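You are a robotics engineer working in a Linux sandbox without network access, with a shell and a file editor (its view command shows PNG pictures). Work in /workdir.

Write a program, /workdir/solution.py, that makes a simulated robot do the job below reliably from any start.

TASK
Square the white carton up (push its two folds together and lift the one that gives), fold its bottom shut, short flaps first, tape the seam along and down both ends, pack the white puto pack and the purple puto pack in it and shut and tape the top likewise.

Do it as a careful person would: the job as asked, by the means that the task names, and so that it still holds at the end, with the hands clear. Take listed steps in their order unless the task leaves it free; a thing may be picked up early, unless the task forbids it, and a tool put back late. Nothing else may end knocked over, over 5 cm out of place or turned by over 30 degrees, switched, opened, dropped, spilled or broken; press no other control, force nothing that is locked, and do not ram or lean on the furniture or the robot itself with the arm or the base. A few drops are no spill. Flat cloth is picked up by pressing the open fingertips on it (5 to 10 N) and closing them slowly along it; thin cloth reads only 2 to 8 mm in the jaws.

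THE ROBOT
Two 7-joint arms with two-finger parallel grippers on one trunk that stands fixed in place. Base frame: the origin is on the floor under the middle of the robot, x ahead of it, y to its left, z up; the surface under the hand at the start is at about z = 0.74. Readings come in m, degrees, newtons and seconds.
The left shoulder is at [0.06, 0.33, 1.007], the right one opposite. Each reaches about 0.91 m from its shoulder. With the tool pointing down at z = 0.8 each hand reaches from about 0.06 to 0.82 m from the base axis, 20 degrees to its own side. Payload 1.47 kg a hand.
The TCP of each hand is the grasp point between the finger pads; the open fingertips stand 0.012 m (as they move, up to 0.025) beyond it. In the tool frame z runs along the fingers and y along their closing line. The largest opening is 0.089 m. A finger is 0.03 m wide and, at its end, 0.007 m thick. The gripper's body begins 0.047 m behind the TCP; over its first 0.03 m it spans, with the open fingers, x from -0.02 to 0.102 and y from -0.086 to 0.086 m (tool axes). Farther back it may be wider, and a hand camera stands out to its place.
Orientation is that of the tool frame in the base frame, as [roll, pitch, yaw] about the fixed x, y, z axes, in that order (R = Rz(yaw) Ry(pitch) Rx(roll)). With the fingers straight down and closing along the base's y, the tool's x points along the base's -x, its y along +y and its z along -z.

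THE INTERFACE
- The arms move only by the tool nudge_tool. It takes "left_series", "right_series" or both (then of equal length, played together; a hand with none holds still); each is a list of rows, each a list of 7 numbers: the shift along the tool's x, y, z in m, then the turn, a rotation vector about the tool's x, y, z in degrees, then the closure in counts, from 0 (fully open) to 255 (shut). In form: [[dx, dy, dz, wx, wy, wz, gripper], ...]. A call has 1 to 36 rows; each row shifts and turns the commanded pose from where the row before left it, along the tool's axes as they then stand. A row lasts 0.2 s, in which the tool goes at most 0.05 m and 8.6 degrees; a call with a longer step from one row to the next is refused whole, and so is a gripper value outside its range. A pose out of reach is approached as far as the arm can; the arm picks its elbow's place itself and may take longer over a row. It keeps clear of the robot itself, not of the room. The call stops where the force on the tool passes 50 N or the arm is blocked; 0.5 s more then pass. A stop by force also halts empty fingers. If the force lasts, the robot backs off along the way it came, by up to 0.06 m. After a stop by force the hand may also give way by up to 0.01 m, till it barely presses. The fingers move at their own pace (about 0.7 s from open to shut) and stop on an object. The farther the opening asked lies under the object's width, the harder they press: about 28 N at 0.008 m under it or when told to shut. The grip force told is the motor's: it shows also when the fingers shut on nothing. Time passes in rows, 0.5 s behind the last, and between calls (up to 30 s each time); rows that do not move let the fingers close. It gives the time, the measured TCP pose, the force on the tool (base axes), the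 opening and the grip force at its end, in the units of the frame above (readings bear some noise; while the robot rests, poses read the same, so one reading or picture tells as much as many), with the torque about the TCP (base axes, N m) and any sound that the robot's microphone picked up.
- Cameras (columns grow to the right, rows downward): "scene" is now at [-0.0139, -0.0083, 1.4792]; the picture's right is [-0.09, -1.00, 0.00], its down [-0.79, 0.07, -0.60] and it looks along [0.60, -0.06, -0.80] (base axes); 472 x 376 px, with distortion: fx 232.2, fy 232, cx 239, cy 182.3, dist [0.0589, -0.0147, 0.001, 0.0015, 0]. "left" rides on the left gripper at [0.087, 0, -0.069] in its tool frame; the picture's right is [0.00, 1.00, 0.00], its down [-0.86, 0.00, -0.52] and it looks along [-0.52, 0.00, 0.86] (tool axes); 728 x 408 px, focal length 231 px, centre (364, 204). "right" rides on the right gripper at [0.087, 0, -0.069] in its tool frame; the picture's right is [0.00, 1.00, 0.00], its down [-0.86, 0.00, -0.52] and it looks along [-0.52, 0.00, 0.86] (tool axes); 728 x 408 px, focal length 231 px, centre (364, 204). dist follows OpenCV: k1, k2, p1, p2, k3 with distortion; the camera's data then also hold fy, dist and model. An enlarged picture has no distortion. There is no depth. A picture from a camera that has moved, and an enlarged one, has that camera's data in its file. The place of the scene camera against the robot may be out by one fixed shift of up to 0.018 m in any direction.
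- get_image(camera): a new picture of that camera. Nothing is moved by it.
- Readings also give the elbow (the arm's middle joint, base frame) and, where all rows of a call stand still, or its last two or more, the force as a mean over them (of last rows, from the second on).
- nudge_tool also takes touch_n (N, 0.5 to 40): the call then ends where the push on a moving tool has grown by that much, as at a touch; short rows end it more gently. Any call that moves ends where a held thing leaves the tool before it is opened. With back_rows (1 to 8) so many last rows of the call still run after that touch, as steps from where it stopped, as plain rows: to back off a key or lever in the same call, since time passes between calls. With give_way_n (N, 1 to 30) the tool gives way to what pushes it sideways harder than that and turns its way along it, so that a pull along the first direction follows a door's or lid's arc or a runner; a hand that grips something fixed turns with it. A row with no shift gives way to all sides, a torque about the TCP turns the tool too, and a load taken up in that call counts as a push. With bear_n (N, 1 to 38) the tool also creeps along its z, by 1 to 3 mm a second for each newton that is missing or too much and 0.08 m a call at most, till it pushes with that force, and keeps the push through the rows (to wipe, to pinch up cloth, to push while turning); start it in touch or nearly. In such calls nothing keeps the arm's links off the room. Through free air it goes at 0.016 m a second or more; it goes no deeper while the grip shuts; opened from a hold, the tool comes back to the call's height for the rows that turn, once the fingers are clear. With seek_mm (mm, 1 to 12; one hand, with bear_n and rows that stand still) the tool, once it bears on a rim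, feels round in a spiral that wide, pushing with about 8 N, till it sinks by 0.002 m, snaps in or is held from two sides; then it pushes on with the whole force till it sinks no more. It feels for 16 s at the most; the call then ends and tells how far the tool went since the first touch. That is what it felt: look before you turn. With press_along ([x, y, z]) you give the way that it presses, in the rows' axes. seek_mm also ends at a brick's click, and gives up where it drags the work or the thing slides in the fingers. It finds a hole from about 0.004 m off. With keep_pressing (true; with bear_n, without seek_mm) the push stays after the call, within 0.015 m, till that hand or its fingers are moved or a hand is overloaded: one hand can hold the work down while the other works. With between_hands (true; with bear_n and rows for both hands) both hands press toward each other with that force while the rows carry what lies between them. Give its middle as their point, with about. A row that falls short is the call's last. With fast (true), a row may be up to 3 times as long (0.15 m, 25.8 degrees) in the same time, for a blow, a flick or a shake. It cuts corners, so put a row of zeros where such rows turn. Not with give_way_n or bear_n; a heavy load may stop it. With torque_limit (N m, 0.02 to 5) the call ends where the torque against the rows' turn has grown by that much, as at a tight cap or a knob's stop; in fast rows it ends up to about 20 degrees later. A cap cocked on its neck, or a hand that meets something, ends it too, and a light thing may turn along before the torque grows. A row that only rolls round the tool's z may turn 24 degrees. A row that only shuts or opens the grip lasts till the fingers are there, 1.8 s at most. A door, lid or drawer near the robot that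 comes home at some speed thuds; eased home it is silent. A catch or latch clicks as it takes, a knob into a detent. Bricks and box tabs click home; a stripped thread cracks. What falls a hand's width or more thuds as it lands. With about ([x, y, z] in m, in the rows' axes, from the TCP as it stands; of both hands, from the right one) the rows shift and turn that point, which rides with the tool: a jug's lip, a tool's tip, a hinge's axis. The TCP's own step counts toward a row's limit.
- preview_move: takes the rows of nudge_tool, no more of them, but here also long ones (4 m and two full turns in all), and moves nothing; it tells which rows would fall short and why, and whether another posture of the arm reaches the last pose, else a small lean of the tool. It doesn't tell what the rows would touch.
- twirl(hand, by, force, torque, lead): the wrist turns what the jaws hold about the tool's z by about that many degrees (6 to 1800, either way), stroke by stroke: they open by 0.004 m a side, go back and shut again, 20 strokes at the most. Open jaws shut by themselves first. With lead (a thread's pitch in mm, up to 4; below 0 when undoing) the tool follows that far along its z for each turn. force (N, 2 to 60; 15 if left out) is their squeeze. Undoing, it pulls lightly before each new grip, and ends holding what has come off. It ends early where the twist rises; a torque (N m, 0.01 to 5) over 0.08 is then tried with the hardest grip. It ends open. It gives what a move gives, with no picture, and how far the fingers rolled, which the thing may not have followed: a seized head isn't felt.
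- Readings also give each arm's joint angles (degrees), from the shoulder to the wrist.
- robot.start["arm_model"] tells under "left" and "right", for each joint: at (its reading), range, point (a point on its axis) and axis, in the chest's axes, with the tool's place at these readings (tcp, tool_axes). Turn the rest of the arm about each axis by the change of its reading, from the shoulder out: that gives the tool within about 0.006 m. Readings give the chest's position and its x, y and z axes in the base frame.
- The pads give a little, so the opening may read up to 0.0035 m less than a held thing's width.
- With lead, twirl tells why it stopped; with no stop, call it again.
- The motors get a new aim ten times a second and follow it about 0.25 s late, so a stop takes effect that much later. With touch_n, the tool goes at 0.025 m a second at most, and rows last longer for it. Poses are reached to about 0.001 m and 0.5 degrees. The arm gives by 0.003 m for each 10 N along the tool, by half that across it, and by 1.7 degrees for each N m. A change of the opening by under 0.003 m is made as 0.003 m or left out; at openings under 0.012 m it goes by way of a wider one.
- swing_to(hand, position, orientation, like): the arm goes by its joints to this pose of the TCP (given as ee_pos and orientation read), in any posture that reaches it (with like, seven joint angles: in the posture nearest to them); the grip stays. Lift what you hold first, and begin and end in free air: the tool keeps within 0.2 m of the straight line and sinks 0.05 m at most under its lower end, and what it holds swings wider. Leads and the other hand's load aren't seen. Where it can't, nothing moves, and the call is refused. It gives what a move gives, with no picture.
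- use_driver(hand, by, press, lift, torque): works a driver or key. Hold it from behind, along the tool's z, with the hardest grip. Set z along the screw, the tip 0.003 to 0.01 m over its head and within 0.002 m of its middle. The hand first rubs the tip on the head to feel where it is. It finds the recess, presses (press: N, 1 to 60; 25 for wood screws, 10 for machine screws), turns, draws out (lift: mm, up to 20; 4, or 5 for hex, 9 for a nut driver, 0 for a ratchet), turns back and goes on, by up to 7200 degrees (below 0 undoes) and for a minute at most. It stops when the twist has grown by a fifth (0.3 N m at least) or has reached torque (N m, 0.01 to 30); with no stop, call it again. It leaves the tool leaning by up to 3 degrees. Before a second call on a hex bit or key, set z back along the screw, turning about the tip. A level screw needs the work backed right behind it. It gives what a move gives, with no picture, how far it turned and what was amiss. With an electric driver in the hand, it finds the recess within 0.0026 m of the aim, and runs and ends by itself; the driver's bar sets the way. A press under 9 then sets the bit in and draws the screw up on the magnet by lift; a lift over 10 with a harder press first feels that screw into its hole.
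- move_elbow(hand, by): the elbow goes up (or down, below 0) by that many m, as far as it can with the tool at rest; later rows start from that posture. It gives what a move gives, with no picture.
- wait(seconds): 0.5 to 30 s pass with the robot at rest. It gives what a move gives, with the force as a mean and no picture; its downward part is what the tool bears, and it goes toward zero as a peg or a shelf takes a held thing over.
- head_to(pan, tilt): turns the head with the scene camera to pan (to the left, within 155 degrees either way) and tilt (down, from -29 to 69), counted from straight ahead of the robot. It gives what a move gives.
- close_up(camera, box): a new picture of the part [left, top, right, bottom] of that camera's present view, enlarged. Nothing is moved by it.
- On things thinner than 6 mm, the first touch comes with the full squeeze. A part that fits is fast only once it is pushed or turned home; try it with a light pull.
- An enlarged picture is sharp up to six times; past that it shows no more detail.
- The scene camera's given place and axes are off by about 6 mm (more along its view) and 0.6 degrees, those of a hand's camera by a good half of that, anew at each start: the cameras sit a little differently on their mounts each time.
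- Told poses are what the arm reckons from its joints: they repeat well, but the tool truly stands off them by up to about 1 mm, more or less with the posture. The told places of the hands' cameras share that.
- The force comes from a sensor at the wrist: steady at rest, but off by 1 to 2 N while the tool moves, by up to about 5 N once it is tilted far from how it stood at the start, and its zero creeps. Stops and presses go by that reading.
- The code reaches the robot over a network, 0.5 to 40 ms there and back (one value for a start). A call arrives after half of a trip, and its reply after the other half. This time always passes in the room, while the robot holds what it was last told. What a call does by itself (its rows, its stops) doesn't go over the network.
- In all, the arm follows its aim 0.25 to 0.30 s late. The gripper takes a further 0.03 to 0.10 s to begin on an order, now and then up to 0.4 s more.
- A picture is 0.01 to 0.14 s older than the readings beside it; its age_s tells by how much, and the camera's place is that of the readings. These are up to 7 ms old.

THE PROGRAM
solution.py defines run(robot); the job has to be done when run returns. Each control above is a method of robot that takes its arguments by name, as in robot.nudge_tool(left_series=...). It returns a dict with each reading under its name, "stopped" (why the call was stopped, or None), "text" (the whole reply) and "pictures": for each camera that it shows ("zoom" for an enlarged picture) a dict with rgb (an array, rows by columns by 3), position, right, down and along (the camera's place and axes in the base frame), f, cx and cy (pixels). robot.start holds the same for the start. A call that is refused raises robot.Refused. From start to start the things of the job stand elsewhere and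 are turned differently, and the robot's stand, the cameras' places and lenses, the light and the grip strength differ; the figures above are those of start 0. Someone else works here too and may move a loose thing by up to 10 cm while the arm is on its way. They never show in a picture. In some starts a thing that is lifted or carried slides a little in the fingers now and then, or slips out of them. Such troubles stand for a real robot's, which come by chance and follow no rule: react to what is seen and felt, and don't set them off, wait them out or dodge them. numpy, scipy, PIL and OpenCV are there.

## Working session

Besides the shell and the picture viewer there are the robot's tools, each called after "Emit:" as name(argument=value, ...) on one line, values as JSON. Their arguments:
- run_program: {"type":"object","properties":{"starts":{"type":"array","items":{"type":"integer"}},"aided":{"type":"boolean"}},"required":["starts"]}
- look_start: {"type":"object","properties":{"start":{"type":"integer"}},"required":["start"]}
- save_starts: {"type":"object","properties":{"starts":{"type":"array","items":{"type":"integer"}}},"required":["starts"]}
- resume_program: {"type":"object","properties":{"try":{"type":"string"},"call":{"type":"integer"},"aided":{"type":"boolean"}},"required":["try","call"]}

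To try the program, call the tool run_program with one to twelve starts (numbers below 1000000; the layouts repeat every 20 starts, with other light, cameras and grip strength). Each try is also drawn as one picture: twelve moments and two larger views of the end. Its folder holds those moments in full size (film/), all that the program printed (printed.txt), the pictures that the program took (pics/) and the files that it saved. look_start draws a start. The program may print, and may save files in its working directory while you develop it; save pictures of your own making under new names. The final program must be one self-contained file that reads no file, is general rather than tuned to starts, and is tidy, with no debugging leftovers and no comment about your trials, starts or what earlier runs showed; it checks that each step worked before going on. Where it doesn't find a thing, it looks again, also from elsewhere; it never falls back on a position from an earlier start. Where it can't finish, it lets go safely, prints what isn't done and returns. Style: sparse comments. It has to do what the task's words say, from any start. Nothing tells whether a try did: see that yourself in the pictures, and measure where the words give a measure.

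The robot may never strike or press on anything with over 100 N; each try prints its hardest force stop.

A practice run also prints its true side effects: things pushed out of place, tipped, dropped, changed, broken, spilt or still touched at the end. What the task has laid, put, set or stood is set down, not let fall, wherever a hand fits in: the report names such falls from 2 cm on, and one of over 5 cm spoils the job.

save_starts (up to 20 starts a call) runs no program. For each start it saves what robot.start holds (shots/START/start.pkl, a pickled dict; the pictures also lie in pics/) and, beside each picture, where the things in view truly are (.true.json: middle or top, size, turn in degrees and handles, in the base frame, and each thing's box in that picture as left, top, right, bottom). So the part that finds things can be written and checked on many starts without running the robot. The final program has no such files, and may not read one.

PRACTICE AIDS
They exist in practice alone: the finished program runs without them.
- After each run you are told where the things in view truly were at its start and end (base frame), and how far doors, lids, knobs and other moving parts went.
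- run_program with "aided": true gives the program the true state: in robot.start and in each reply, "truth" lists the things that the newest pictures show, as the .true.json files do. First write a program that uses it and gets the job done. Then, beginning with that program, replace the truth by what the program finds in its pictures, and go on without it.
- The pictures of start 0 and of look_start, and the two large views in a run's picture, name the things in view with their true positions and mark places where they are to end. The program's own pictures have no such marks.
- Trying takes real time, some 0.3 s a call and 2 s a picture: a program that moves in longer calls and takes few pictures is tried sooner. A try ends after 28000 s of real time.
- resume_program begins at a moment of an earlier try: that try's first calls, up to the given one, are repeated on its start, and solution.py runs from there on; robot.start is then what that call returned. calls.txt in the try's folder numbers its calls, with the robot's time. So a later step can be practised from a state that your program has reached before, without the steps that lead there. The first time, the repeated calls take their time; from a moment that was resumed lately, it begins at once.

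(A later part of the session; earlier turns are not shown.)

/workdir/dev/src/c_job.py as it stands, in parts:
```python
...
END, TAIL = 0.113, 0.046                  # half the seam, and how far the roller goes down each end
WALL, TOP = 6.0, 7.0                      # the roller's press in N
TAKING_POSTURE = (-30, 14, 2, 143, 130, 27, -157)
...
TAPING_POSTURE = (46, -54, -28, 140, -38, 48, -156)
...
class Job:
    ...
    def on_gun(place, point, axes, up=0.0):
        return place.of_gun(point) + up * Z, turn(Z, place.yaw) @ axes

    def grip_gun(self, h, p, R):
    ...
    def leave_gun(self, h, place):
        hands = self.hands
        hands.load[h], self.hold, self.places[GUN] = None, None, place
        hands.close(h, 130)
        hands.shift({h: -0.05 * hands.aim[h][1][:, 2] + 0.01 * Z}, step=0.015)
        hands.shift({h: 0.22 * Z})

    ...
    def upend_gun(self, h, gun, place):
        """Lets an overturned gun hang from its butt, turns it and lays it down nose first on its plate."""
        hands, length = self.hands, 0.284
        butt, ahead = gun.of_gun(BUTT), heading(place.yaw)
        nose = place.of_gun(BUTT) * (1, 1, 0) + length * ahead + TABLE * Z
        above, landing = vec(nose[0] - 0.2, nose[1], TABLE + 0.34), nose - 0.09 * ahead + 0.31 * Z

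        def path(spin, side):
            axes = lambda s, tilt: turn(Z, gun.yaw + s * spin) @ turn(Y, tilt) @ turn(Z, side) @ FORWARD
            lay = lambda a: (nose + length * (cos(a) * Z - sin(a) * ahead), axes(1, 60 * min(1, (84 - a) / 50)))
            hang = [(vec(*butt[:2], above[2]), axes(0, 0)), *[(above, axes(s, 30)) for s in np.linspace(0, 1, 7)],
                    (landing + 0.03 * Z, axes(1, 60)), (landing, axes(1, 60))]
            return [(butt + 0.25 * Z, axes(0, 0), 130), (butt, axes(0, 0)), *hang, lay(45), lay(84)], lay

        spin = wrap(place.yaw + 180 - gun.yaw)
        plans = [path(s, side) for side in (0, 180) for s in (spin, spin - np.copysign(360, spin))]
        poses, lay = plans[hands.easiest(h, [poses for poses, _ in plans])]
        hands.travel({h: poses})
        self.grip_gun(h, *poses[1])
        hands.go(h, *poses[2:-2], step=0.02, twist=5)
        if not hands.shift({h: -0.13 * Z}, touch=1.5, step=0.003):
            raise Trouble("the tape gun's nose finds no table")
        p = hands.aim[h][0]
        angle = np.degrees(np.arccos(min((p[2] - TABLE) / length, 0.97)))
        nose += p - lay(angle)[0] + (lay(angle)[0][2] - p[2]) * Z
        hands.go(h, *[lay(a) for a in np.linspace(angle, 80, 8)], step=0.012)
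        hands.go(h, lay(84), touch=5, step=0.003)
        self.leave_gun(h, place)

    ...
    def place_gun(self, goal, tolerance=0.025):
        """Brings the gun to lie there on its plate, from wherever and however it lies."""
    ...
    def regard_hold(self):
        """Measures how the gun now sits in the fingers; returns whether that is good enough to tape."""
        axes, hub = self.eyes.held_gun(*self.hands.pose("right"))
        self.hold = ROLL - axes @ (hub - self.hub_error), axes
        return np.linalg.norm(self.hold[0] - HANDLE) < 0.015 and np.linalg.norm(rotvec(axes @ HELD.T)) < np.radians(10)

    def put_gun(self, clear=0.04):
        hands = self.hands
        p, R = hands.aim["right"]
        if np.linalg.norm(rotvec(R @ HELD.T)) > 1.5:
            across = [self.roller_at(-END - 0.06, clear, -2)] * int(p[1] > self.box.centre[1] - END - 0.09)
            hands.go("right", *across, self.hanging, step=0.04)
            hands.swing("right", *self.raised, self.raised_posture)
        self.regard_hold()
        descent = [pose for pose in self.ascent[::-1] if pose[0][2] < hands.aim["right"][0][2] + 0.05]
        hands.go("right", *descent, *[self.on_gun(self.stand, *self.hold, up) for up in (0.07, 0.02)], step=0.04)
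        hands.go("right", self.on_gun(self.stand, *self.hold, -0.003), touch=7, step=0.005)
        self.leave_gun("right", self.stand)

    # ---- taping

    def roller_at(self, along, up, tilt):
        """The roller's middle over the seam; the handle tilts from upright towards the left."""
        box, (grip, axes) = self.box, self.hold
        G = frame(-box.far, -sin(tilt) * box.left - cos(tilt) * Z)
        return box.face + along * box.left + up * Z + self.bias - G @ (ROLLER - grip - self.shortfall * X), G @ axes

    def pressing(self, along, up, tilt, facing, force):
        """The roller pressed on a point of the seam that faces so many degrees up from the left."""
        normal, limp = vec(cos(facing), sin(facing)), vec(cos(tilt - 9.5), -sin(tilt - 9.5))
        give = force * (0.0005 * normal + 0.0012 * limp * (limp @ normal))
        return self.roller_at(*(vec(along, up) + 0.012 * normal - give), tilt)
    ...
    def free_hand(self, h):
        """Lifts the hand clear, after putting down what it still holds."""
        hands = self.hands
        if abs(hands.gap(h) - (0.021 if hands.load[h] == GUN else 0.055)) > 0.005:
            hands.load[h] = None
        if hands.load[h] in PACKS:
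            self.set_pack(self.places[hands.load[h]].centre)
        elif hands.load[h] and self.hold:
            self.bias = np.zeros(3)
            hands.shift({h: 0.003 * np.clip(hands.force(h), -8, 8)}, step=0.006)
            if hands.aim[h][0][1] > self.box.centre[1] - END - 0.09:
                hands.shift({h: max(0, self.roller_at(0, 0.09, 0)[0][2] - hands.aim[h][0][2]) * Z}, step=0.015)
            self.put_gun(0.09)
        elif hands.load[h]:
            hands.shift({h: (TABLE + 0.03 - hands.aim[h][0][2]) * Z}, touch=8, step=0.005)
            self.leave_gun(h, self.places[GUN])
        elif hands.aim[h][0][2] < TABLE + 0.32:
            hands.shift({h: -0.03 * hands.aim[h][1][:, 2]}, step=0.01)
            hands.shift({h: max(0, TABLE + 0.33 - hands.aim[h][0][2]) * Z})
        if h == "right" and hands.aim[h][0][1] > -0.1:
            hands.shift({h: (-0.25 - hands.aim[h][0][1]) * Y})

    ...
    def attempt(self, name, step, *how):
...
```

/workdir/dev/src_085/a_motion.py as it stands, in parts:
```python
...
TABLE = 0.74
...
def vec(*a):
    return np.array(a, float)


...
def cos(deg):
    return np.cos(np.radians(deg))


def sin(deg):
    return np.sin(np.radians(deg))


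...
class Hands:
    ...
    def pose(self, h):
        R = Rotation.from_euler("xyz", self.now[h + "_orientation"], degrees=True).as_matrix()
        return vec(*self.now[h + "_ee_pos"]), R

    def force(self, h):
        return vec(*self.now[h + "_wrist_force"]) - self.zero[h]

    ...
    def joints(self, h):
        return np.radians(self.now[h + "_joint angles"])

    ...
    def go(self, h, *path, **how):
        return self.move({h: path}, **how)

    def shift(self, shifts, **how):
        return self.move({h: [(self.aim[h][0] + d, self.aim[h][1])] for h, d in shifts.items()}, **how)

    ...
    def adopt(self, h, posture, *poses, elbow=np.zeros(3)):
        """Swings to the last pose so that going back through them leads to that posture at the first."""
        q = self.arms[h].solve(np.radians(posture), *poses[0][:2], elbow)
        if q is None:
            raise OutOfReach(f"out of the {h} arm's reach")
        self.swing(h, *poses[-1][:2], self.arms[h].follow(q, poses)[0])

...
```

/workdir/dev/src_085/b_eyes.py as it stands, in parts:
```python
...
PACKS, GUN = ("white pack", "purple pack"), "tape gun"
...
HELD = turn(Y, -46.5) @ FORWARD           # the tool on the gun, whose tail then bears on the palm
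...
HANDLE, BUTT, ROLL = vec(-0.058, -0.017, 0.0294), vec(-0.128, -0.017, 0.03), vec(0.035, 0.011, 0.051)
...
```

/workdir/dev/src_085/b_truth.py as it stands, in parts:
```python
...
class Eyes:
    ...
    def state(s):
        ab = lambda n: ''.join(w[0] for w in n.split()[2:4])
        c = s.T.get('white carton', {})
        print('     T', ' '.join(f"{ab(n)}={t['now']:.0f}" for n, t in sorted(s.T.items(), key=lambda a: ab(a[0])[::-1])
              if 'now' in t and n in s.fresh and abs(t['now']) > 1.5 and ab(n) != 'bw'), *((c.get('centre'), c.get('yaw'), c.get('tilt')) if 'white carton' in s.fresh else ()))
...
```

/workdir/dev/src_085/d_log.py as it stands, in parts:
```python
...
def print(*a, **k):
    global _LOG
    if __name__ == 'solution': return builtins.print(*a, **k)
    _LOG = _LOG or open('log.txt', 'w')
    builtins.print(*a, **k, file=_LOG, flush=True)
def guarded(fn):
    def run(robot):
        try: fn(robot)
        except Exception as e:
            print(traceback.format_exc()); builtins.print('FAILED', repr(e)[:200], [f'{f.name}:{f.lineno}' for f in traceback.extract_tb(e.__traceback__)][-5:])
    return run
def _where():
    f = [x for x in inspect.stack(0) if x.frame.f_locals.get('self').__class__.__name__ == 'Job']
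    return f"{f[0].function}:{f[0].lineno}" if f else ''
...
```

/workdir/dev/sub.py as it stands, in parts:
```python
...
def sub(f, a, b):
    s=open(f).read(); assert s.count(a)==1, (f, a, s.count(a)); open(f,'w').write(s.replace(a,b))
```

View /workdir/dev/m.png

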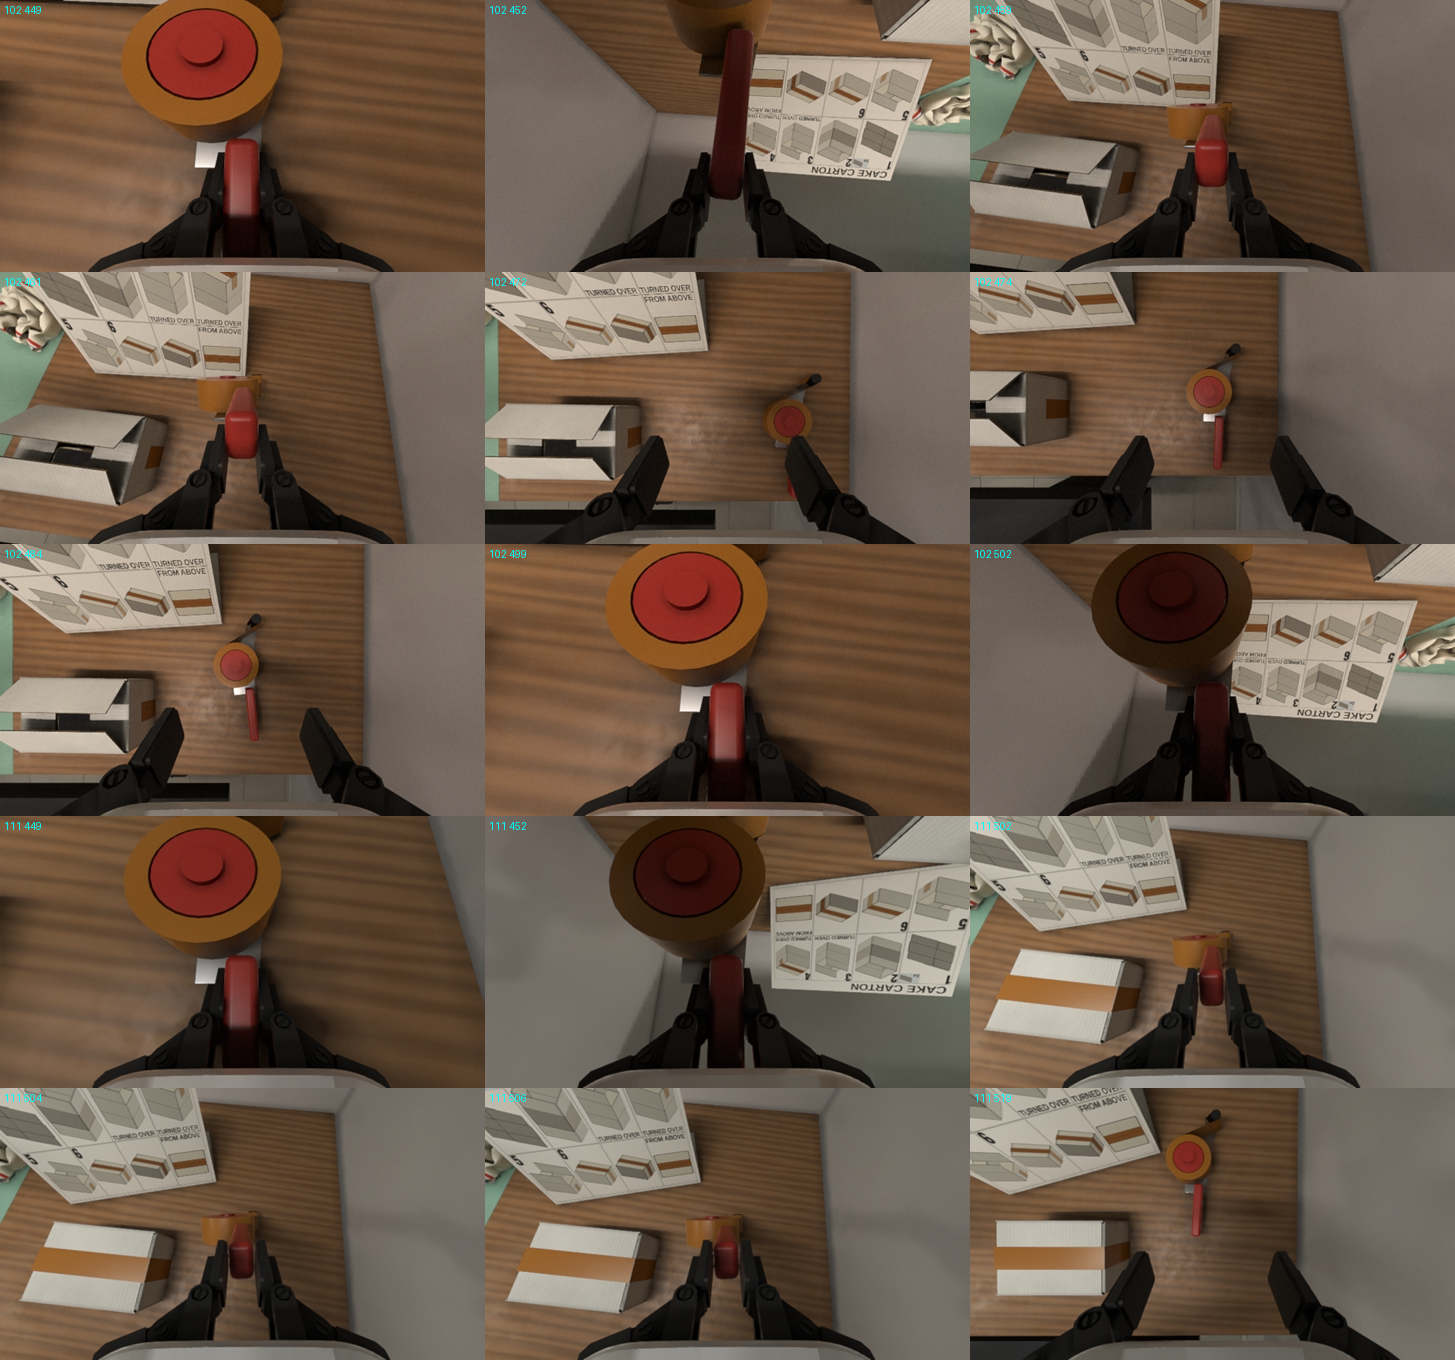

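```bash
cd /workdir; cp -r dev/src dev/src_087; grep -n "^HANDLE\|^ROLL\|^HELD\|BUTT =\|HANDLE =\|HELD =\|FORWARD =" -A1 solution.py; sed -n 60,290p solution.py; cat dev/exp_whole.py; cat dev/exp_drill.py; cat dev/sub.py
```

```text
501:FORWARD = frame(-Z, X)                    # tool down, its camera on the far side
502:HELD = turn(Y, -46.5) @ FORWARD           # the tool on the gun, whose tail then bears on the palm
503:ROLLER = vec(0.1415, -0.0505, 0.030)      # in the gun's frame: x to the nose, z off its plate
504:HANDLE, BUTT, ROLL = vec(-0.058, -0.017, 0.0294), vec(-0.128, -0.017, 0.03), vec(0.035, 0.011, 0.051)
505-LYING = ("right way up", "over")
    return np.column_stack([x, np.cross(z, x), z])


def rotvec(R):
    return Rotation.from_matrix(R).as_rotvec()


def closure(gap):
    return int(round(255 * (1 - gap / OPENING)))


class Arm:
    """Kinematics of one arm, to choose postures that last through a move."""

    def __init__(self, model, chest):
        self.zero = np.radians(model["at"])
        self.limits = np.radians(model["range"])
        self.points = np.array(model["point"]) + chest
        self.axes = np.array([unit(np.array(a, float)) for a in model["axis"]])
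        self.tcp = np.array(model["tcp"]) + chest
        self.tool = np.array(model["tool_axes"]).T

    def chain(self, q):
        turns = Rotation.from_rotvec(self.axes * (q - self.zero)[:, None]).as_matrix()
        R, t, points, axes = np.eye(3), np.zeros(3), [], []
        for r, point, axis in zip(turns, self.points, self.axes):
            points.append(R @ point + t)
            axes.append(R @ axis)
            t, R = t + R @ (point - r @ point), R @ r
        return R @ self.tcp + t, R @ self.tool, np.array(points), np.array(axes)

    def step(self, q, p, R, elbow=Z):
        at, tool, points, axes = self.chain(q)
        J = np.vstack([np.cross(axes, at - points).T, 0.3 * axes.T])
        miss = np.r_[p - at, 0.3 * rotvec(R @ tool.T)]
        size = np.linalg.norm(miss)
        dq = J.T @ np.linalg.solve(J @ J.T + 1e-4 * np.eye(6), miss * min(1, 0.1 / (size + 1e-9)))
        idle = np.linalg.svd(J)[2][-1]
        rise = idle[:3] @ np.cross(axes[:3], points[3] - points[:3]) @ elbow
        return dq, size, idle * np.clip(3 * rise, -0.1, 0.1)

    def solve(self, q, p, R, elbow):
        """A posture near q for the pose, with the elbow drawn that way."""
        for i in range(50):
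            dq, miss, drift = self.step(q, p, R, elbow)
            q = np.clip(q + dq + drift * (i < 42), *self.limits.T)
        return q if miss < 0.002 else None

    def room(self, q):
        """Degrees to the nearest joint limit; less with a straight wrist or the elbow near wall or mast."""
        limit = np.degrees(np.minimum(q - self.limits[:, 0], self.limits[:, 1] - q)).min()
        x, y, _ = self.chain(q)[2][3]
        return min(limit, 8 + abs(np.degrees(q[5])), 500 * (y - ELBOW_BOUND), 500 * (np.hypot(x + 0.08, y) - 0.1))

    def sweep(self, q0, q1):
        """How far to the right the hand or the elbow gets in a swing between two postures."""
        chains = [self.chain(q) for q in np.linspace(q0, q1, 12)[1:-1]]
        return min(y for p, R, joints, _ in chains for _, y, _ in (p + 0.02 * R[:, 2], p + R @ CAMERA, joints[3])) - 0.03

    def follow(self, q, poses):
        """The posture after these poses, and the least room on the way."""
        p0, R0 = self.chain(q)[:2]
        margin = 90.0
        for p, R, *_ in poses:
            w = rotvec(R @ R0.T)
            n = 1 + int(max(np.linalg.norm(p - p0) / 0.04, np.linalg.norm(w) / 0.15))
            for s in np.arange(1, n + 1) / n:
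                for _ in range(3):
                    dq, miss, _ = self.step(q, p0 + s * (p - p0), Rotation.from_rotvec(s * w).as_matrix() @ R0)
                    q = q + dq
                margin = min(margin, self.room(q) if miss < 0.003 else -90)
            if margin < 0:
                break
            p0, R0 = p, R
        return q, margin


class Hands:
    """Moves the tools through poses (position, axes[, closure]) of the base frame."""

    def __init__(self, robot):
        self.robot, self.now = robot, robot.start
        chest = vec(*robot.start["chest position"])
        self.arms = {h: Arm(robot.start["arm_model"][h], chest) for h in HANDS}
        self.aim = {h: self.pose(h) for h in HANDS}
        self.grip = {h: max(0, closure(self.gap(h))) for h in HANDS}
        self.zero = {h: vec(*self.now[h + "_wrist_force"]) for h in HANDS}
        self.load = dict.fromkeys(HANDS)
        self.wall = -0.6

    def pose(self, h):
        R = Rotation.from_euler("xyz", self.now[h + "_orientation"], degrees=True).as_matrix()
        return vec(*self.now[h + "_ee_pos"]), R

    def force(self, h):
        return vec(*self.now[h + "_wrist_force"]) - self.zero[h]

    def tare(self, *hands):
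        for h in hands:
            self.zero[h] = vec(*self.now[h + "_wrist_force"])

    def heard(self, sound):
        return any(line.startswith("heard") and sound in line for line in self.now["text"].splitlines())

    def gap(self, h):
        return self.now[h + "_finger_gap"]

    def joints(self, h):
        return np.radians(self.now[h + "_joint angles"])

    def wait(self, seconds):
        self.now = self.robot.wait(seconds=seconds)

    def rows(self, paths, step, twist):
        rows, stages, at = {h: [] for h in paths}, [], dict(self.aim)
        for number, stage in enumerate(zip(*paths.values())):
            legs, n = {}, 1
            for h, (p, R, *grip) in zip(paths, stage):
                self.grip[h] = grip[0] if grip else self.grip[h]
                p0, R0 = at[h]
                legs[h], at[h] = (R0, p - p0, rotvec(R0.T @ R)), (p, R)
                n = max(n, np.linalg.norm(p - p0) / step, np.degrees(np.linalg.norm(legs[h][2])) / twist)
            n = int(np.ceil(n - 1e-6))
            stages += [number] * n
            for h, (R0, shift, w) in legs.items():
                for i in range(n):
                    R = R0 @ Rotation.from_rotvec(w * i / n).as_matrix()
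                    rows[h].append([*(R.T @ shift / n).tolist(), *np.degrees(w / n).tolist(), self.grip[h]])
        return rows, stages, at

    def move(self, paths, step=0.03, twist=7.0, touch=None):
        """Plays the hands' paths together. Returns whether a touch of that force ended them."""
        if "right" in paths:
            self.mind_wall(paths["right"])
        rows, stages, end = self.rows(paths, step, twist)
        began = {h: (self.aim[h][0], np.linalg.norm(self.force(h))) for h in paths}
        size = int(np.ceil(len(stages) / np.ceil(len(stages) / 36)))
        for i in range(0, len(stages), size):
            series = {h + "_series": r[i:i + size] for h, r in rows.items()}
            self.now = self.robot.nudge_tool(**series, **({"touch_n": touch} if touch else {}))
            stopped, short = self.now["stopped"], "out of reach" in self.now["text"]
            if stopped or short:
                break
        self.aim = {**end, **{h: self.pose(h) for h in paths if stopped or short}}
        if stopped and touch and "as much as was asked" in stopped:
            return True
        lost = re.search(r"row (\d+) \((\w+) hand\): the held thing left", stopped or "")
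        if lost and not self.load[lost[2]]:
            # Fingers that merely bear on the carton count as holding it.
            h, stage = lost[2], stages[min(i + int(lost[1]), len(stages)) - 1]
            if h not in paths:
                aim, self.aim[h] = self.aim[h], self.pose(h)
                self.go(h, aim)
            return self.move({h: path[stage:] for h, path in paths.items()}, step, twist, touch)
        if stopped or short:
            raise Trouble(stopped or "an arm fell short of its aim")
        for h, (start, load) in began.items():
            if max(load, np.linalg.norm(self.force(h))) < 3:
                self.trim(h, end[h][0] - start)
        return False

    def mind_wall(self, path):
        arm, q = self.arms["right"], self.joints("right")
        before, after = (arm.chain(posture)[2][3:5, 1].min() for posture in (q, arm.follow(q, path)[0]))
        if after < min(self.wall + 0.07, ELBOW_BOUND, before - 0.01):
            raise Trouble("the right arm would meet the wall")

    def trim(self, h, way):
        """Rows are relative, so a miss after a long free move shows how the aim is really turned."""
        (p, R), at = self.aim[h], self.pose(h)[0]
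        if np.linalg.norm(way) > 0.06 and np.linalg.norm(at - p) > 0.0012:
            self.aim[h] = at, Rotation.from_rotvec(np.cross(way, at - p) / (way @ way + 0.02)).as_matrix() @ R

    def go(self, h, *path, **how):
        return self.move({h: path}, **how)

    def shift(self, shifts, **how):
        return self.move({h: [(self.aim[h][0] + d, self.aim[h][1])] for h, d in shifts.items()}, **how)

    def bear(self, h, way, force, give):
        """Presses on until the tool pushes that way with the force; it gives by about so many mm per N."""
        for _ in range(10):
            lack = force + self.force(h) @ way
            if lack < 1.5:
                return
            self.shift({h: way * min(lack * give / 1000, 0.004)}, step=0.003)
        raise Trouble(f"the {h} hand finds nothing to bear on")

    def close(self, h, grip):
        self.go(h, (*self.aim[h], grip))

    def swing(self, h, p, R, q, halve=True):
        """Changes to the posture by the joints: further left if the wall is near, in halves if need be."""
        arm, start = self.arms[h], self.aim[h][0]
        lack = self.wall + 0.03 - arm.sweep(self.joints(h), q)
        if lack > 0 and max(p[1], start[1]) < -0.3:
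            aside = (lack + 0.02) * Y
            self.shift({h: aside})
            self.swing(h, p + aside, R, arm.follow(q, [(p + aside, R)])[0], halve)
            return self.go(h, (p, R))
        angles = Rotation.from_matrix(R).as_euler("xyz", degrees=True)
        try:
            self.now = self.robot.swing_to(hand=h, position=p.tolist(), orientation=angles.tolist(),
                                           like=np.degrees(q).tolist())
        except self.robot.Refused as why:
            halfway = (self.joints(h) + q) / 2
            at, axes = arm.chain(halfway)[:2]
            if not halve or np.linalg.norm(at - (start + p) / 2) > 0.25:
                raise Trouble(f"the {h} arm can't swing there: {why}")
            self.swing(h, vec(*at[:2], max(at[2], min(p[2], start[2]))), axes, halfway, False)
            return self.swing(h, p, R, q, False)
        if self.now["stopped"] or np.linalg.norm(self.pose(h)[0] - p) > 0.01:
            self.aim[h] = self.pose(h)
            raise Trouble(self.now["stopped"] or f"the {h} arm's swing fell short")
        self.aim[h] = (p, R)
        rise = arm.chain(q)[2][3, 2] - self.now[h + "_elbow"][2]
        if abs(rise) > 0.025:
            self.now = self.robot.move_elbow(hand=h, by=rise)

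    def adopt(self, h, posture, *poses, elbow=np.zeros(3)):
        """Swings to the last pose so that going back through them leads to that posture at the first."""
        q = self.arms[h].solve(np.radians(posture), *poses[0][:2], elbow)
        if q is None:
            raise OutOfReach(f"out of the {h} arm's reach")
        self.swing(h, *poses[-1][:2], self.arms[h].follow(q, poses)[0])

    def posture(self, h, path):
        """A posture at the path's start, elbow high, from which the arm can follow all of it."""
        arm, best = self.arms[h], (0, None)
        for aside, roll in itertools.product((0, 20, -20, 40, -40), (0, -110, 110)):
            q = arm.solve(np.radians([0, 0, 0, 110, 0, 70, roll]), *path[0][:2], cos(aside) * Z + sin(aside) * Y)


run = guarded(run)


class Dropper:
    """Practice only: lets the gun go at a random moment of its flight."""
    def __init__(s, robot):
        s.r, s.start, s.Refused, s.job, s.clock = robot, robot.start, robot.Refused, None, None
        s.rng = np.random.default_rng(int(robot.start['pictures']['scene']['rgb'].sum()) % 100000 + SEED)
    def __getattr__(s, k): return getattr(s.r, k)
    def due(s, dt):
        j = s.job
        if s.clock is None or j.hands.load['right'] != GUN or not j.hold: return False
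        s.clock -= dt
        return s.clock < 0
    def drop(s, rows):
        s.clock = None
        s.r.nudge_tool(right_series=rows + [[0] * 6 + [40]] * 3)
        r = dict(s.r.nudge_tool(right_series=[[0] * 6 + [255]] * 4))
        print('DROP', _where(), np.round(r['right_ee_pos'], 3))
        r['stopped'] = 'stopped in row 1 (right hand): the held thing left the tool'
        return r
    def nudge_tool(s, **k):
        rows = k.get('right_series')
        if rows and 'touch_n' not in k and s.due(.2 * len(rows)):
            n = max(1, len(rows) + int(s.clock / .2))
            return s.drop(rows[:n - 1] + [r[:6] + [40] for r in rows[n - 1:n + 1]])
        return s.r.nudge_tool(**k)
    def swing_to(s, **k):
        if k['hand'] == 'right' and s.due(3):
            f = np.clip(1 + s.clock / 3, .1, .95); H = s.job.hands
            q = H.joints('right') * (1 - f) + f * np.radians(k['like']); p, R = H.arms['right'].chain(q)[:2]
            try: s.r.swing_to(hand='right', position=p.tolist(), orientation=Rotation.from_matrix(R).as_euler('xyz', degrees=True).tolist(), like=np.degrees(q).tolist())
            except s.r.Refused: pass
            return s.drop([])
        return s.r.swing_to(**k)


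SEED, DRILLS = 1, 4
def run(robot):
    d = Dropper(robot); job = d.job = Job(d)
    done = []
    def drill(state):
        job.place_gun(job.stand)
        if state: return
        job.carry(job.box.stance, job.spot)
        job.bias = np.zeros(3)
        job.hands.adopt("right", TAKING_POSTURE, *[job.on_gun(job.places[GUN], HANDLE, HELD, up) for up in (0, 0.05)], *job.ascent)
        state.append(1); job.take_gun(); H = job.hands; k = len(done); done.append(1)
        if k % 5 in (0, 3):
            p, R = job.roller_at(0, .09, 10); H.go('right', job.roller_at(-END - .06, .09, -2), (p, R), job.roller_at(END + .06, .09, 32), job.roller_at(END + .06, d.rng.uniform(-.05, .04), 32))
            d.clock = 0; H.shift({'right': .01 * Z})
        d.clock = d.rng.uniform(0, 8)
        job.hands.go("right", job.roller_at(-END - 0.04, -TAIL, -2))
        job.put_gun(); d.clock = None
    def shove():
        b, H = job.look(), job.hands; R = leaning(b.left, 30, b.left)
        tip = lambda s, up=0: by_tip(b.top + (.125 - s) * b.left + (up - .03) * Z, R, 255)
        H.travel({'left': [tip(-.02, .2), tip(-.02), tip(.09)]}); H.go('left', tip(-.02), tip(.09), tip(.07, .2), step=.01); print('SHOVED')
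    def steps():
        for s in job.steps():
            yield s
            if s[0] == 'lay the tape gun aside':
                yield 'shove', shove
            if s[0].startswith('tape the'):
                for k in range(DRILLS): yield f'drill {k}', drill, []
    for name, step, *how in steps():
        try: job.attempt(name, step, *how)
        except Trouble as why:
            builtins.print(f"Not done: {name} ({why})"); return
    print("The carton is done")
run = guarded(run)
A,B,E,C=('/workdir/dev/src/'+n for n in ('a_motion.py','b_see.py','b_eyes.py','c_job.py'))
def sub(f, a, b):
    s=open(f).read(); assert s.count(a)==1, (f, a, s.count(a)); open(f,'w').write(s.replace(a,b))
```

```bash
cd /workdir/dev; python3 - <<'E'
from sub import *
sub(C, '''            hands.swing("right", *self.raised, self.raised_posture)
        self.regard_hold()
''', '''            hands.swing("right", *self.raised, self.raised_posture)
        self.hold = None
        self.regard_hold()
''')
sub(C, '''        self.leave_gun("right", self.stand)

    # ---- taping
''', '''        self.leave_gun("right", self.stand)

    def lower_gun(self, h):
        """Puts the gun down on the spot. If it has slid and hangs nose down, its butt is swung down behind the nose."""
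        hands = self.hands
        hands.shift({h: (TABLE + 0.03 - hands.aim[h][0][2]) * Z}, touch=2, step=0.005)
        p, R = hands.aim[h]
        slope = np.degrees(np.arcsin(np.clip((p[2] - TABLE) / GUN_LENGTH, 0.1, 0.97)))
        arc = [p + GUN_LENGTH * vec(cos(slope) - cos(a), 0, sin(a) - sin(slope)) for a in np.linspace(slope, 6, 8)]
        hands.go(h, *[(point, R) for point in arc], touch=12, step=0.005)
        self.leave_gun(h, self.places[GUN])

    # ---- taping
''')
sub(C, '''            hands.shift({h: (TABLE + 0.03 - hands.aim[h][0][2]) * Z}, touch=8, step=0.005)
            self.leave_gun(h, self.places[GUN])
''', '''            self.lower_gun(h)
''')
sub(C, "hands, length = self.hands, 0.284\n", "hands, length = self.hands, GUN_LENGTH\n")
sub(C, "WALL, TOP = 6.0, 7.0 ", "GUN_LENGTH = 0.284                        # from the grip on its butt to its nose\nWALL, TOP = 6.0, 7.0 ")
E
cat > exp_butt.py <<'E'


def run(robot):
    job = Job(robot); H = job.hands
    def drill(state, back, swing):
        job.place_gun(job.stand)
        if state: return
        state.append(1)
        gun = job.places[GUN]; job.hold = (HANDLE, HELD); job.hub_error = np.zeros(3)
        H.adopt("right", TAKING_POSTURE, *[job.on_gun(gun, HANDLE, HELD, up) for up in (0, 0.05)], *job.ascent)
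        H.go("right", (*job.ascent[0], 130))
        job.grip_gun("right", *job.on_gun(gun, HANDLE - back * X, HELD))
        H.go("right", job.on_gun(gun, HANDLE - back * X, HELD, 0.04), *job.ascent, job.raised, step=0.04)
        job.raised_posture = H.joints("right")
        if swing:
            H.adopt("right", TAPING_POSTURE, job.roller_at(-END - 0.06, 0.1, -2), job.hanging)
        job.put_gun()
    orig = job.leave_gun
    def leave(h, place):
        builtins.print('leave', _where(), np.round(H.pose(h)[0], 3), np.round(H.force(h), 1)); orig(h, place)
    job.leave_gun = leave
    low = job.lower_gun
    def lower(h):
        builtins.print('lower from', np.round(H.pose(h)[0], 3)); low(h)
    job.lower_gun = lower
    def steps():
        for s in job.steps():
            yield s
            if s[0].startswith('square'): break
        yield 'carry', job.carry, 'inverted', job.bench
        yield 'carry', job.carry, 'inverted', job.spot
        for back, swing in ((.06, 0), (.068, 1), (.075, 0), (.05, 1)):
            yield f'drill {back} {swing}', drill, [], back, swing
        yield 'home', job.place_gun, job.home, .02
    for name, step, *how in steps():
        try: job.attempt(name, step, *how)
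        except Trouble as why:
            builtins.print(f"Not done: {name} ({why})"); return
    builtins.print("drills done")
run = guarded(run)
E
cp exp_butt.py exp.py; cd ..; dev/build.sh; cat dev/src/d_log.py | head -70
```

```text
import inspect
np.set_printoptions(precision=3, suppress=True, linewidth=200)
import builtins, traceback
_LOG = None
def print(*a, **k):
    global _LOG
    if __name__ == 'solution': return builtins.print(*a, **k)
    _LOG = _LOG or open('log.txt', 'w')
    builtins.print(*a, **k, file=_LOG, flush=True)
def guarded(fn):
    def run(robot):
        try: fn(robot)
        except Exception as e:
            print(traceback.format_exc()); builtins.print('FAILED', repr(e)[:200], [f'{f.name}:{f.lineno}' for f in traceback.extract_tb(e.__traceback__)][-5:])
    return run
def _where():
    f = [x for x in inspect.stack(0) if x.frame.f_locals.get('self').__class__.__name__ == 'Job']
    return f"{f[0].function}:{f[0].lineno}" if f else ''
def _logged(fn):
    def w(self, *a, **k):
        hs = [a[0]] if isinstance(a[0], str) else list(a[0])
        try:
            return fn(self, *a, **k)
        finally:
            n = self.now; o = f"{n['time']:.0f} {_where()} {'SW' if fn.__name__ == 'swing' else ''}"
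            for h in hs:
                p = self.pose(h)[0]; e = (p - self.aim[h][0]) * 1000
                o += f" {h[0]}{p} F{self.force(h)}" + (f" e{e.round(0)}" if np.linalg.norm(e) > 2 else '')
                if fn.__name__ == 'swing' or k.get('step') == 0.04: o += f" q{np.degrees(self.joints(h)).round(0)}"
            extra = [l for l in n.get('text', '').split('\n') if not l.startswith(('time', 'left_', 'right_', 'chest', 'head', 'stopped', 'truth')) and 'joints allow' not in l and l.strip()]
            if extra: o += ' !! ' + ' | '.join(extra)[:400]
            print(' '.join(o.replace('. ', ' ').replace('.]', ']').replace('[ ', '[').split()), (n['stopped'] or '').replace('the force on the tool changed by as much as was asked', 'touch').replace('stopped in ', '').split(';')[0][:90], n.get('sound') or '')
    return w
Hands.move = _logged(Hands.move); Hands.swing = _logged(Hands.swing)
_init = Hands.__init__
def _hands(self, robot):
    if 'arm_model' not in robot.start: robot.start['arm_model'] = ARM_MODEL
    _init(self, robot)
    for h in HANDS:
        if self.now[h + '_grip_force'] > 5: self.grip[h] = 255 if self.gap(h) < 0.04 else 125
Hands.__init__ = _hands
ARM_MODEL = {"left": {"at": [40.29, -7.44, -11.89, 121.38, -1.65, 65.94, -150.81], "range": [[-175.0, 175.0], [-116.0, 118.0], [-175.0, 175.0], [-3.0, 181.0], [-175.0, 175.0], [-95.0, 178.0], [-175.0, 175.0]], "point": [[0.06, 0.33, 0.0], [0.06, 0.33, 0.0], [0.031, 0.3545, 0.2905], [0.0769, 0.3299, 0.2972], [0.3786, 0.164, 0.2281], [0.3786, 0.164, 0.2281], [0.4449, 0.1269, 0.1311]], "axis": [[0.0, 0.0, -1.0], [0.6466, 0.7628, 0.0], [0.0988, -0.0838, -0.9916], [0.477, 0.8785, -0.0267], [-0.7971, 0.4452, 0.4081], [0.4874, 0.8732, -0.0004], [0.0006, 0.0001, 1.0]], "slides": [False, False, False, False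, False, False, False], "tcp": [0.4448, 0.1269, -0.0187], "tool_axes": [[-1.0, -0.0004, 0.0006], [-0.0004, 1.0, -0.0001], [-0.0006, -0.0001, -1.0]]}, "right": {"at": [81.35, -31.15, -48.09, 121.83, -23.01, 80.95, -138.48], "range": [[-175.0, 175.0], [-116.0, 118.0], [-175.0, 175.0], [-3.0, 181.0], [-175.0, 175.0], [-95.0, 178.0], [-175.0, 175.0]], "point": [[0.06, -0.33, 0.0], [0.06, -0.33, 0.0], [0.0372, -0.4798, 0.2508], [0.0804, -0.456, 0.2689], [0.362, -0.2469, 0.2853], [0.362, -0.2469, 0.2853], [0.4189, -0.1966, 0.1883]], "axis": [[0.0, 0.0, 1.0], [-0.9886, 0.1504, 0.0], [-0.0778, -0.5114, 0.8558], [-0.5646, 0.7301, 0.3849], [0.7391, 0.6548, -0.1578], [-0.6633, 0.7484, -0.0012], [0.0004, -0.0012, -1.0]], "slides": [False, False, False, False, False, False, False], "tcp": [0.419, -0.1968, 0.0385], "tool_axes": [[-1.0, -0.0004, -0.0004], [-0.0004, 1.0, -0.0012], [0.0004, -0.0012, -1.0]]}}


# vision logging: every view is saved with the truth, where there is one
import pickle
_T, _N = {}, [0]
def _view(self, camera):
    r = self.robot.get_image(camera=camera); p = dict(r['pictures'][camera]); fresh = set()
    for t in r.get('truth') or []: _T[t['name']] = t; fresh.add(t['name'])
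    _N[0] += 1; q = dict(p); q['rgb'] = cv2.imencode('.png', np.asarray(p['rgb']))[1]
    pickle.dump(dict(where=_where(), by=inspect.stack(0)[1].function, camera=camera, pics={camera: q}, truth=dict(_T), fresh=fresh, shift=self.scene_shift, cast=self.casts[camera]), open(f'view{_N[0]:03d}.pkl', 'wb'))
    return View(p, self.scene_shift * (camera == "scene"), self.casts[camera])
Eyes.view = _view
def _box_truth(stance):
    P = lambda n: vec(*_T['white carton ' + n]['centre'])
    if stance == 'flat':
        a, b = P('left wall'), P('back wall'); u = unit((b - a) * [1, 1, 0]); return a + .111 * u, np.degrees(np.arctan2(u[1], u[0])) + 90
    a, b = P('left wall'), P('right wall'); d = a - b
    return (a + b) / 2, wrap(np.degrees(np.arctan2(d[1], d[0])) - 90, 180)
def _told(name):
    fn = getattr(Eyes, name)
    def w(self, *a, **k):
        r = fn(*a, **k) if name == 'table_end' else fn(self, *a, **k); o = r
        try:
            if isinstance(r, Box):
                o = f"{r.stance} {r.centre[:2]} {r.yaw:.1f}"
                c, y = _box_truth(r.stance); o += f" err{((r.centre - c)[:2] * 1000).round()} {wrap(r.yaw - y):.1f}"
```

Emit:
run_program(starts=[102,109])

```text
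start 102: the program ran to its end; ended at 543 s after 274 calls; force stops 0; side effects: none; picture: runs/088_start102/film.png
truly, at the start (base frame, m): white carton middle [0.415, -0.238, 0.741], turned -117.0 degrees; white puto pack middle [0.467, -0.045, 0.762], turned -7.0 degrees; white carton inside top [0.375, -0.218, 0.818], turned -117.0 degrees; purple puto pack middle [0.381, 0.123, 0.762], turned 143.0 degrees; white carton back top flap middle [0.424, -0.412, 0.75], turned to 0.0 degrees (shut 90.0, open 0.0); white carton front top flap middle [0.493, -0.279, 0.741], turned to 0.0 degrees (shut 90.0, open 0.0); white carton left top flap middle [0.506, -0.246, 0.748], turned to 0.0 degrees (shut 90.0, open 0.0); white carton back wall middle [0.346, -0.372, 0.75], turned to 178.0 degrees (shut 90.0, open 0.0); white carton left wall middle [0.431, -0.207, 0.748], turned to 2.0 degrees (shut 90.0, open 0.0); red tape gun middle [0.48, -0.55, 0.769], turned 9.0 degrees; white carton back bottom flap middle [0.268, -0.331, 0.75], turned to 0.0 degrees (shut 90.0, open 0.0); carton leaflet middle [0.715, -0.232, 0.873], turned -88.0 degrees; white carton front bottom flap middle [0.337, -0.198, 0.741], turned to 0.0 degrees (shut 90.0, open 0.0); white carton left bottom flap middle [0.356, -0.168, 0.748], turned to 0.0 degrees (shut 90.0, open 0.0); steamer cloth middle [0.772, 0.215, 0.767], its own corners [[0.694, 0.268, 0.743], [0.661, 0.164, 0.742], [0.806, 0.144, 0.74], [0.8, 0.353, 0.787]], 25% lying open
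truly, at the end (base frame, m): white carton middle [0.271, -0.118, 0.865], turned -113.0 degrees; white puto pack middle [0.401, 0.34, 0.762], turned 0.0 degrees; white carton inside top [0.342, -0.148, 0.91], turned -113.0 degrees; purple puto pack middle [0.402, 0.48, 0.762], turned 179.0 degrees; white carton left bottom flap middle [0.386, -0.042, 0.95], turned to 0.0 degrees (shut 90.0, open 0.0); white carton left wall middle [0.386, -0.042, 0.865], turned to 92.5 degrees (shut 90.0, open 0.0); white carton front bottom flap middle [0.271, -0.118, 0.953], turned to 0.1 degrees (shut 90.0, open 0.0); red tape gun middle [0.48, -0.548, 0.769], turned 8.0 degrees; white carton back bottom flap middle [0.414, -0.171, 0.953], turned to 1.2 degrees (shut 90.0, open 0.0); white carton left top flap middle [0.386, -0.042, 0.781], turned to 0.0 degrees (shut 90.0, open 0.0); white carton back wall middle [0.415, -0.171, 0.865], turned to 87.5 degrees (shut 90.0, open 0.0); white carton right bottom flap middle [0.3, -0.247, 0.95], turned to 1.4 degrees (shut 90.0, open 0.0); white carton right wall middle [0.3, -0.248, 0.865], turned to 92.5 degrees (shut 90.0, open 0.0); white carton front top flap middle [0.271, -0.118, 0.778], turned to 0.1 degrees (shut 90.0, open 0.0); white carton back top flap middle [0.415, -0.171, 0.778], turned to 0.3 degrees (shut 90.0, open 0.0); white carton right top flap middle [0.3, -0.247, 0.781], turned to -0.0 degrees (shut 90.0, open 0.0)
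truly, parts that move: white carton back top flap turns from 90 (shut) to 0 (open) degrees: 0 at the start, -0.3 to 0.8 on the way, 0.3 at the end; white carton front top flap turns from 90 (shut) to 0 (open) degrees: 0 at the start, -0.2 to 0.2 on the way, 0.1 at the end; white carton left top flap turns from 90 (shut) to 0 (open) degrees: 0 at the start, 0 to 0 on the way, 0 at the end; white carton back wall turns from 90 (shut) to 0 (open) degrees: 178 at the start, 45.5 to 178 on the way, 87.5 at the end; white carton left wall turns from 90 (shut) to 0 (open) degrees: 2 at the start, 2 to 134.5 on the way, 92.5 at the end; white carton back bottom flap turns from 90 (shut) to 0 (open) degrees: 0 at the start, 0 to 1.2 on the way, 1.2 at the end; white carton front bottom flap turns from 90 (shut) to 0 (open) degrees: 0 at the start, 0 to 0.2 on the way, 0.1 at the end; white carton left bottom flap turns from 90 (shut) to 0 (open) degrees: 0 at the start, 0 to 0 on the way, 0 at the end
leave slide_gun:1180 [ 0.432 -0.522  0.771] [ 0.2 -1.5 -2. ]
lower from [ 0.435 -0.459  1.04 ]
leave lower_gun:1313 [ 0.41  -0.462  0.975] [ 0.9  1.  -4.5]
leave slide_gun:1180 [ 0.434 -0.523  0.77 ] [-1.6 -1.1 -0.3]
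lower from [ 0.435 -0.46   1.039]
lower from [ 0.321 -0.461  0.886]
lower from [ 0.319 -0.461  0.884]
leave upend_gun:1225 [ 0.348 -0.534  0.792] [ 0.3 -1.   4. ]
lower from [ 0.435 -0.459  1.04 ]
leave lower_gun:1313 [ 0.388 -0.462  0.982] [ 0.8  0.9 -3.7]
leave slide_gun:1180 [ 0.434 -0.523  0.77 ] [ 0.   0.2 -1.6]
leave put_gun:1303 [ 0.378 -0.531  0.77 ] [ 0.8  0.  -2.7]
leave slide_gun:1180 [ 0.428 -0.574  0.77 ] [0.6 0.1 0.6]
drills done

start 109: the program ran to its end; ended at 517 s after 261 calls; force stops 0; side effects: none; picture: runs/088_start109/film.png
truly, at the start (base frame, m): white carton middle [0.582, -0.168, 0.741], turned -84.0 degrees; white puto pack middle [0.572, 0.013, 0.762], turned -11.0 degrees; white carton inside top [0.537, -0.173, 0.818], turned -84.0 degrees; purple puto pack middle [0.514, 0.165, 0.762], turned 20.0 degrees; white carton front bottom flap middle [0.494, -0.178, 0.741], turned to 0.0 degrees (shut 90.0, open 0.0); white carton left bottom flap middle [0.494, -0.143, 0.748], turned to 0.0 degrees (shut 90.0, open 0.0); white carton back bottom flap middle [0.511, -0.327, 0.75], turned to 0.0 degrees (shut 90.0, open 0.0); white carton left wall middle [0.578, -0.133, 0.748], turned to 2.0 degrees (shut 90.0, open 0.0); white carton back wall middle [0.598, -0.317, 0.75], turned to 178.0 degrees (shut 90.0, open 0.0); white carton left top flap middle [0.662, -0.124, 0.748], turned to 0.0 degrees (shut 90.0, open 0.0); white carton front top flap middle [0.669, -0.159, 0.741], turned to 0.0 degrees (shut 90.0, open 0.0); white carton back top flap middle [0.686, -0.307, 0.75], turned to 0.0 degrees (shut 90.0, open 0.0)
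truly, at the end (base frame, m): white carton middle [0.42, -0.156, 0.865], turned -90.0 degrees; white puto pack middle [0.489, 0.34, 0.762], turned 0.0 degrees; purple puto pack middle [0.49, 0.48, 0.762], turned 0.0 degrees; white carton left bottom flap middle [0.496, -0.043, 0.95], turned to 0.0 degrees (shut 90.0, open 0.0); white carton left wall middle [0.496, -0.043, 0.865], turned to 90.6 degrees (shut 90.0, open 0.0); white carton back bottom flap middle [0.573, -0.154, 0.953], turned to 0.0 degrees (shut 90.0, open 0.0); white carton front bottom flap middle [0.42, -0.156, 0.953], turned to 0.1 degrees (shut 90.0, open 0.0); red tape gun middle [0.619, -0.564, 0.769], turned -6.0 degrees; white carton right bottom flap middle [0.497, -0.266, 0.95], turned to 0.2 degrees (shut 90.0, open 0.0); white carton left top flap middle [0.496, -0.043, 0.781], turned to 0.0 degrees (shut 90.0, open 0.0); white carton back wall middle [0.573, -0.154, 0.865], turned to 89.4 degrees (shut 90.0, open 0.0); white carton right wall middle [0.497, -0.267, 0.865], turned to 90.6 degrees (shut 90.0, open 0.0); white carton back top flap middle [0.572, -0.154, 0.778], turned to 0.8 degrees (shut 90.0, open 0.0); white carton front top flap middle [0.42, -0.156, 0.778], turned to 0.1 degrees (shut 90.0, open 0.0); white carton right top flap middle [0.497, -0.267, 0.781], turned to -0.0 degrees (shut 90.0, open 0.0)
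truly, parts that move: white carton front bottom flap turns from 90 (shut) to 0 (open) degrees: 0 at the start, 0 to 0.1 on the way, 0.1 at the end; white carton left bottom flap turns from 90 (shut) to 0 (open) degrees: 0 at the start, 0 to 0 on the way, 0 at the end; white carton back bottom flap turns from 90 (shut) to 0 (open) degrees: 0 at the start, 0 to 0 on the way, 0 at the end; white carton left wall turns from 90 (shut) to 0 (open) degrees: 2 at the start, 2 to 135 on the way, 90.6 at the end; white carton back wall turns from 90 (shut) to 0 (open) degrees: 178 at the start, 45 to 178 on the way, 89.4 at the end; white carton left top flap turns from 90 (shut) to 0 (open) degrees: 0 at the start, 0 to 0 on the way, 0 at the end; white carton front top flap turns from 90 (shut) to 0 (open) degrees: 0 at the start, 0 to 0.1 on the way, 0.1 at the end; white carton back top flap turns from 90 (shut) to 0 (open) degrees: 0 at the start, 0 to 0.9 on the way, 0.8 at the end
leave slide_gun:1180 [ 0.525 -0.522  0.769] [ 0.4  0.5 -1.5]
lower from [ 0.525 -0.46   1.04 ]
leave lower_gun:1313 [ 0.4   -0.461  0.772] [-0.1 -0.6 -0.1]
leave slide_gun:1180 [ 0.523 -0.523  0.769] [-2.2  1.1  0.9]
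lower from [ 0.525 -0.46   1.04 ]
leave lower_gun:1313 [ 0.399 -0.461  0.772] [ 0.5 -0.4 -0.4]
leave slide_gun:1180 [ 0.525 -0.523  0.77 ] [ 0.  -0.1 -0.9]
lower from [ 0.525 -0.459  1.04 ]
leave lower_gun:1313 [ 0.378 -0.462  0.772] [ 1.  -0.4 -0.3]
leave slide_gun:1180 [ 0.524 -0.523  0.77 ] [ 0.2 -0.2 -1.1]
leave put_gun:1303 [ 0.463 -0.533  0.77 ] [-0.1  0.4 -4. ]
leave slide_gun:1180 [ 0.56  -0.575  0.77 ] [ 0.  -0.5 -2. ]
drills done
```

```bash
cd /workdir; grep -n "lower_gun\|backing off\|^drill\|isn't" runs/088_start102/log.txt | cut -c1-420; echo; grep -n "lower_gun" runs/088_start109/log.txt | cut -c1-200
```

```text
110:drill 0.06 0: the tape gun isn't seen in the hand
111:250 lower_gun:1308 r[0.435 -0.46 0.987] F[0.9 0.7 -3.6] row 13 (right hand): touch 
112:254 lower_gun:1312 r[0.41 -0.462 0.975] F[0.9 1 -4.5] row 9 (right hand): touch 
143:drill 0.068 1: the tape gun isn't seen in the hand
144:318 lower_gun:1308 r[0.435 -0.461 0.992] F[0.2 0.4 -1.3] row 12 (right hand): touch 
145:330 lower_gun:1312 r[0.321 -0.461 0.886] F[1.7 0 -0.3] !! right hand out of reach, approached as far as the arm can: row 6 (row 6: the arm would meet the robot's body; short by 0.004 m and 0.0 degrees)  
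146:backing off: an arm fell short of its aim
147:331 lower_gun:1308 r[0.321 -0.461 0.887] F[0.6 0.4 -1.9] !! right hand out of reach, approached as far as the arm can: row 1 (row 1: the arm would meet the robot's body; short by 0.004 m and 0.0 degrees) row 2 (right hand): touch 
148:332 lower_gun:1312 r[0.319 -0.461 0.884] F[1.3 0.1 -0.3] !! right hand out of reach, approached as far as the arm can: row 3 (row 3: the arm would meet the robot's body; short by 0.005 m and 0.0 degrees)  
149:backing off: an arm fell short of its aim
150:333 lower_gun:1308 r[0.318 -0.46 0.884] F[0.6 0.8 -1.6] !! right hand out of reach, approached as far as the arm can: row 1 (row 1: the arm would meet the robot's body; short by 0.003 m and 0.0 degrees) row 2 (right hand): touch 
151:334 lower_gun:1312 r[0.318 -0.46 0.883] F[0.9 0.6 -0.7] !! right hand out of reach, approached as far as the arm can: row 2 (row 2: the arm would meet the robot's body; short by 0.003 m and 0.0 degrees)  
152:backing off: an arm fell short of its aim
195:drill 0.075 0: the tape gun isn't seen in the hand
196:445 lower_gun:1308 r[0.434 -0.46 1.001] F[0.9 0.2 -1.6] row 10 (right hand): touch 
197:450 lower_gun:1312 r[0.389 -0.462 0.982] F[0.8 0.9 -3.7] row 14 (right hand): touch 

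110:244 lower_gun:1308 r[0.525 -0.461 0.974] F[-0.4 -0.5 -2.3] row 16 (right hand): touch 
111:257 lower_gun:1312 r[0.401 -0.461 0.772] F[-0.1 -0.6 -0.1]  
145:326 lower_gun:1308 r[0.525 -0.461 0.976] F[0.3 0 -1.7] row 16 (right hand): touch 
146:338 lower_gun:1312 r[0.399 -0.461 0.772] F[0.5 -0.4 -0.4]  
177:404 lower_gun:1308 r[0.524 -0.46 0.989] F[0.1 -0.5 -3 ] row 13 (right hand): touch 
178:416 lower_gun:1312 r[0.378 -0.462 0.772] F[1 -0.4 -0.3] e[-1 -1 3]  
```

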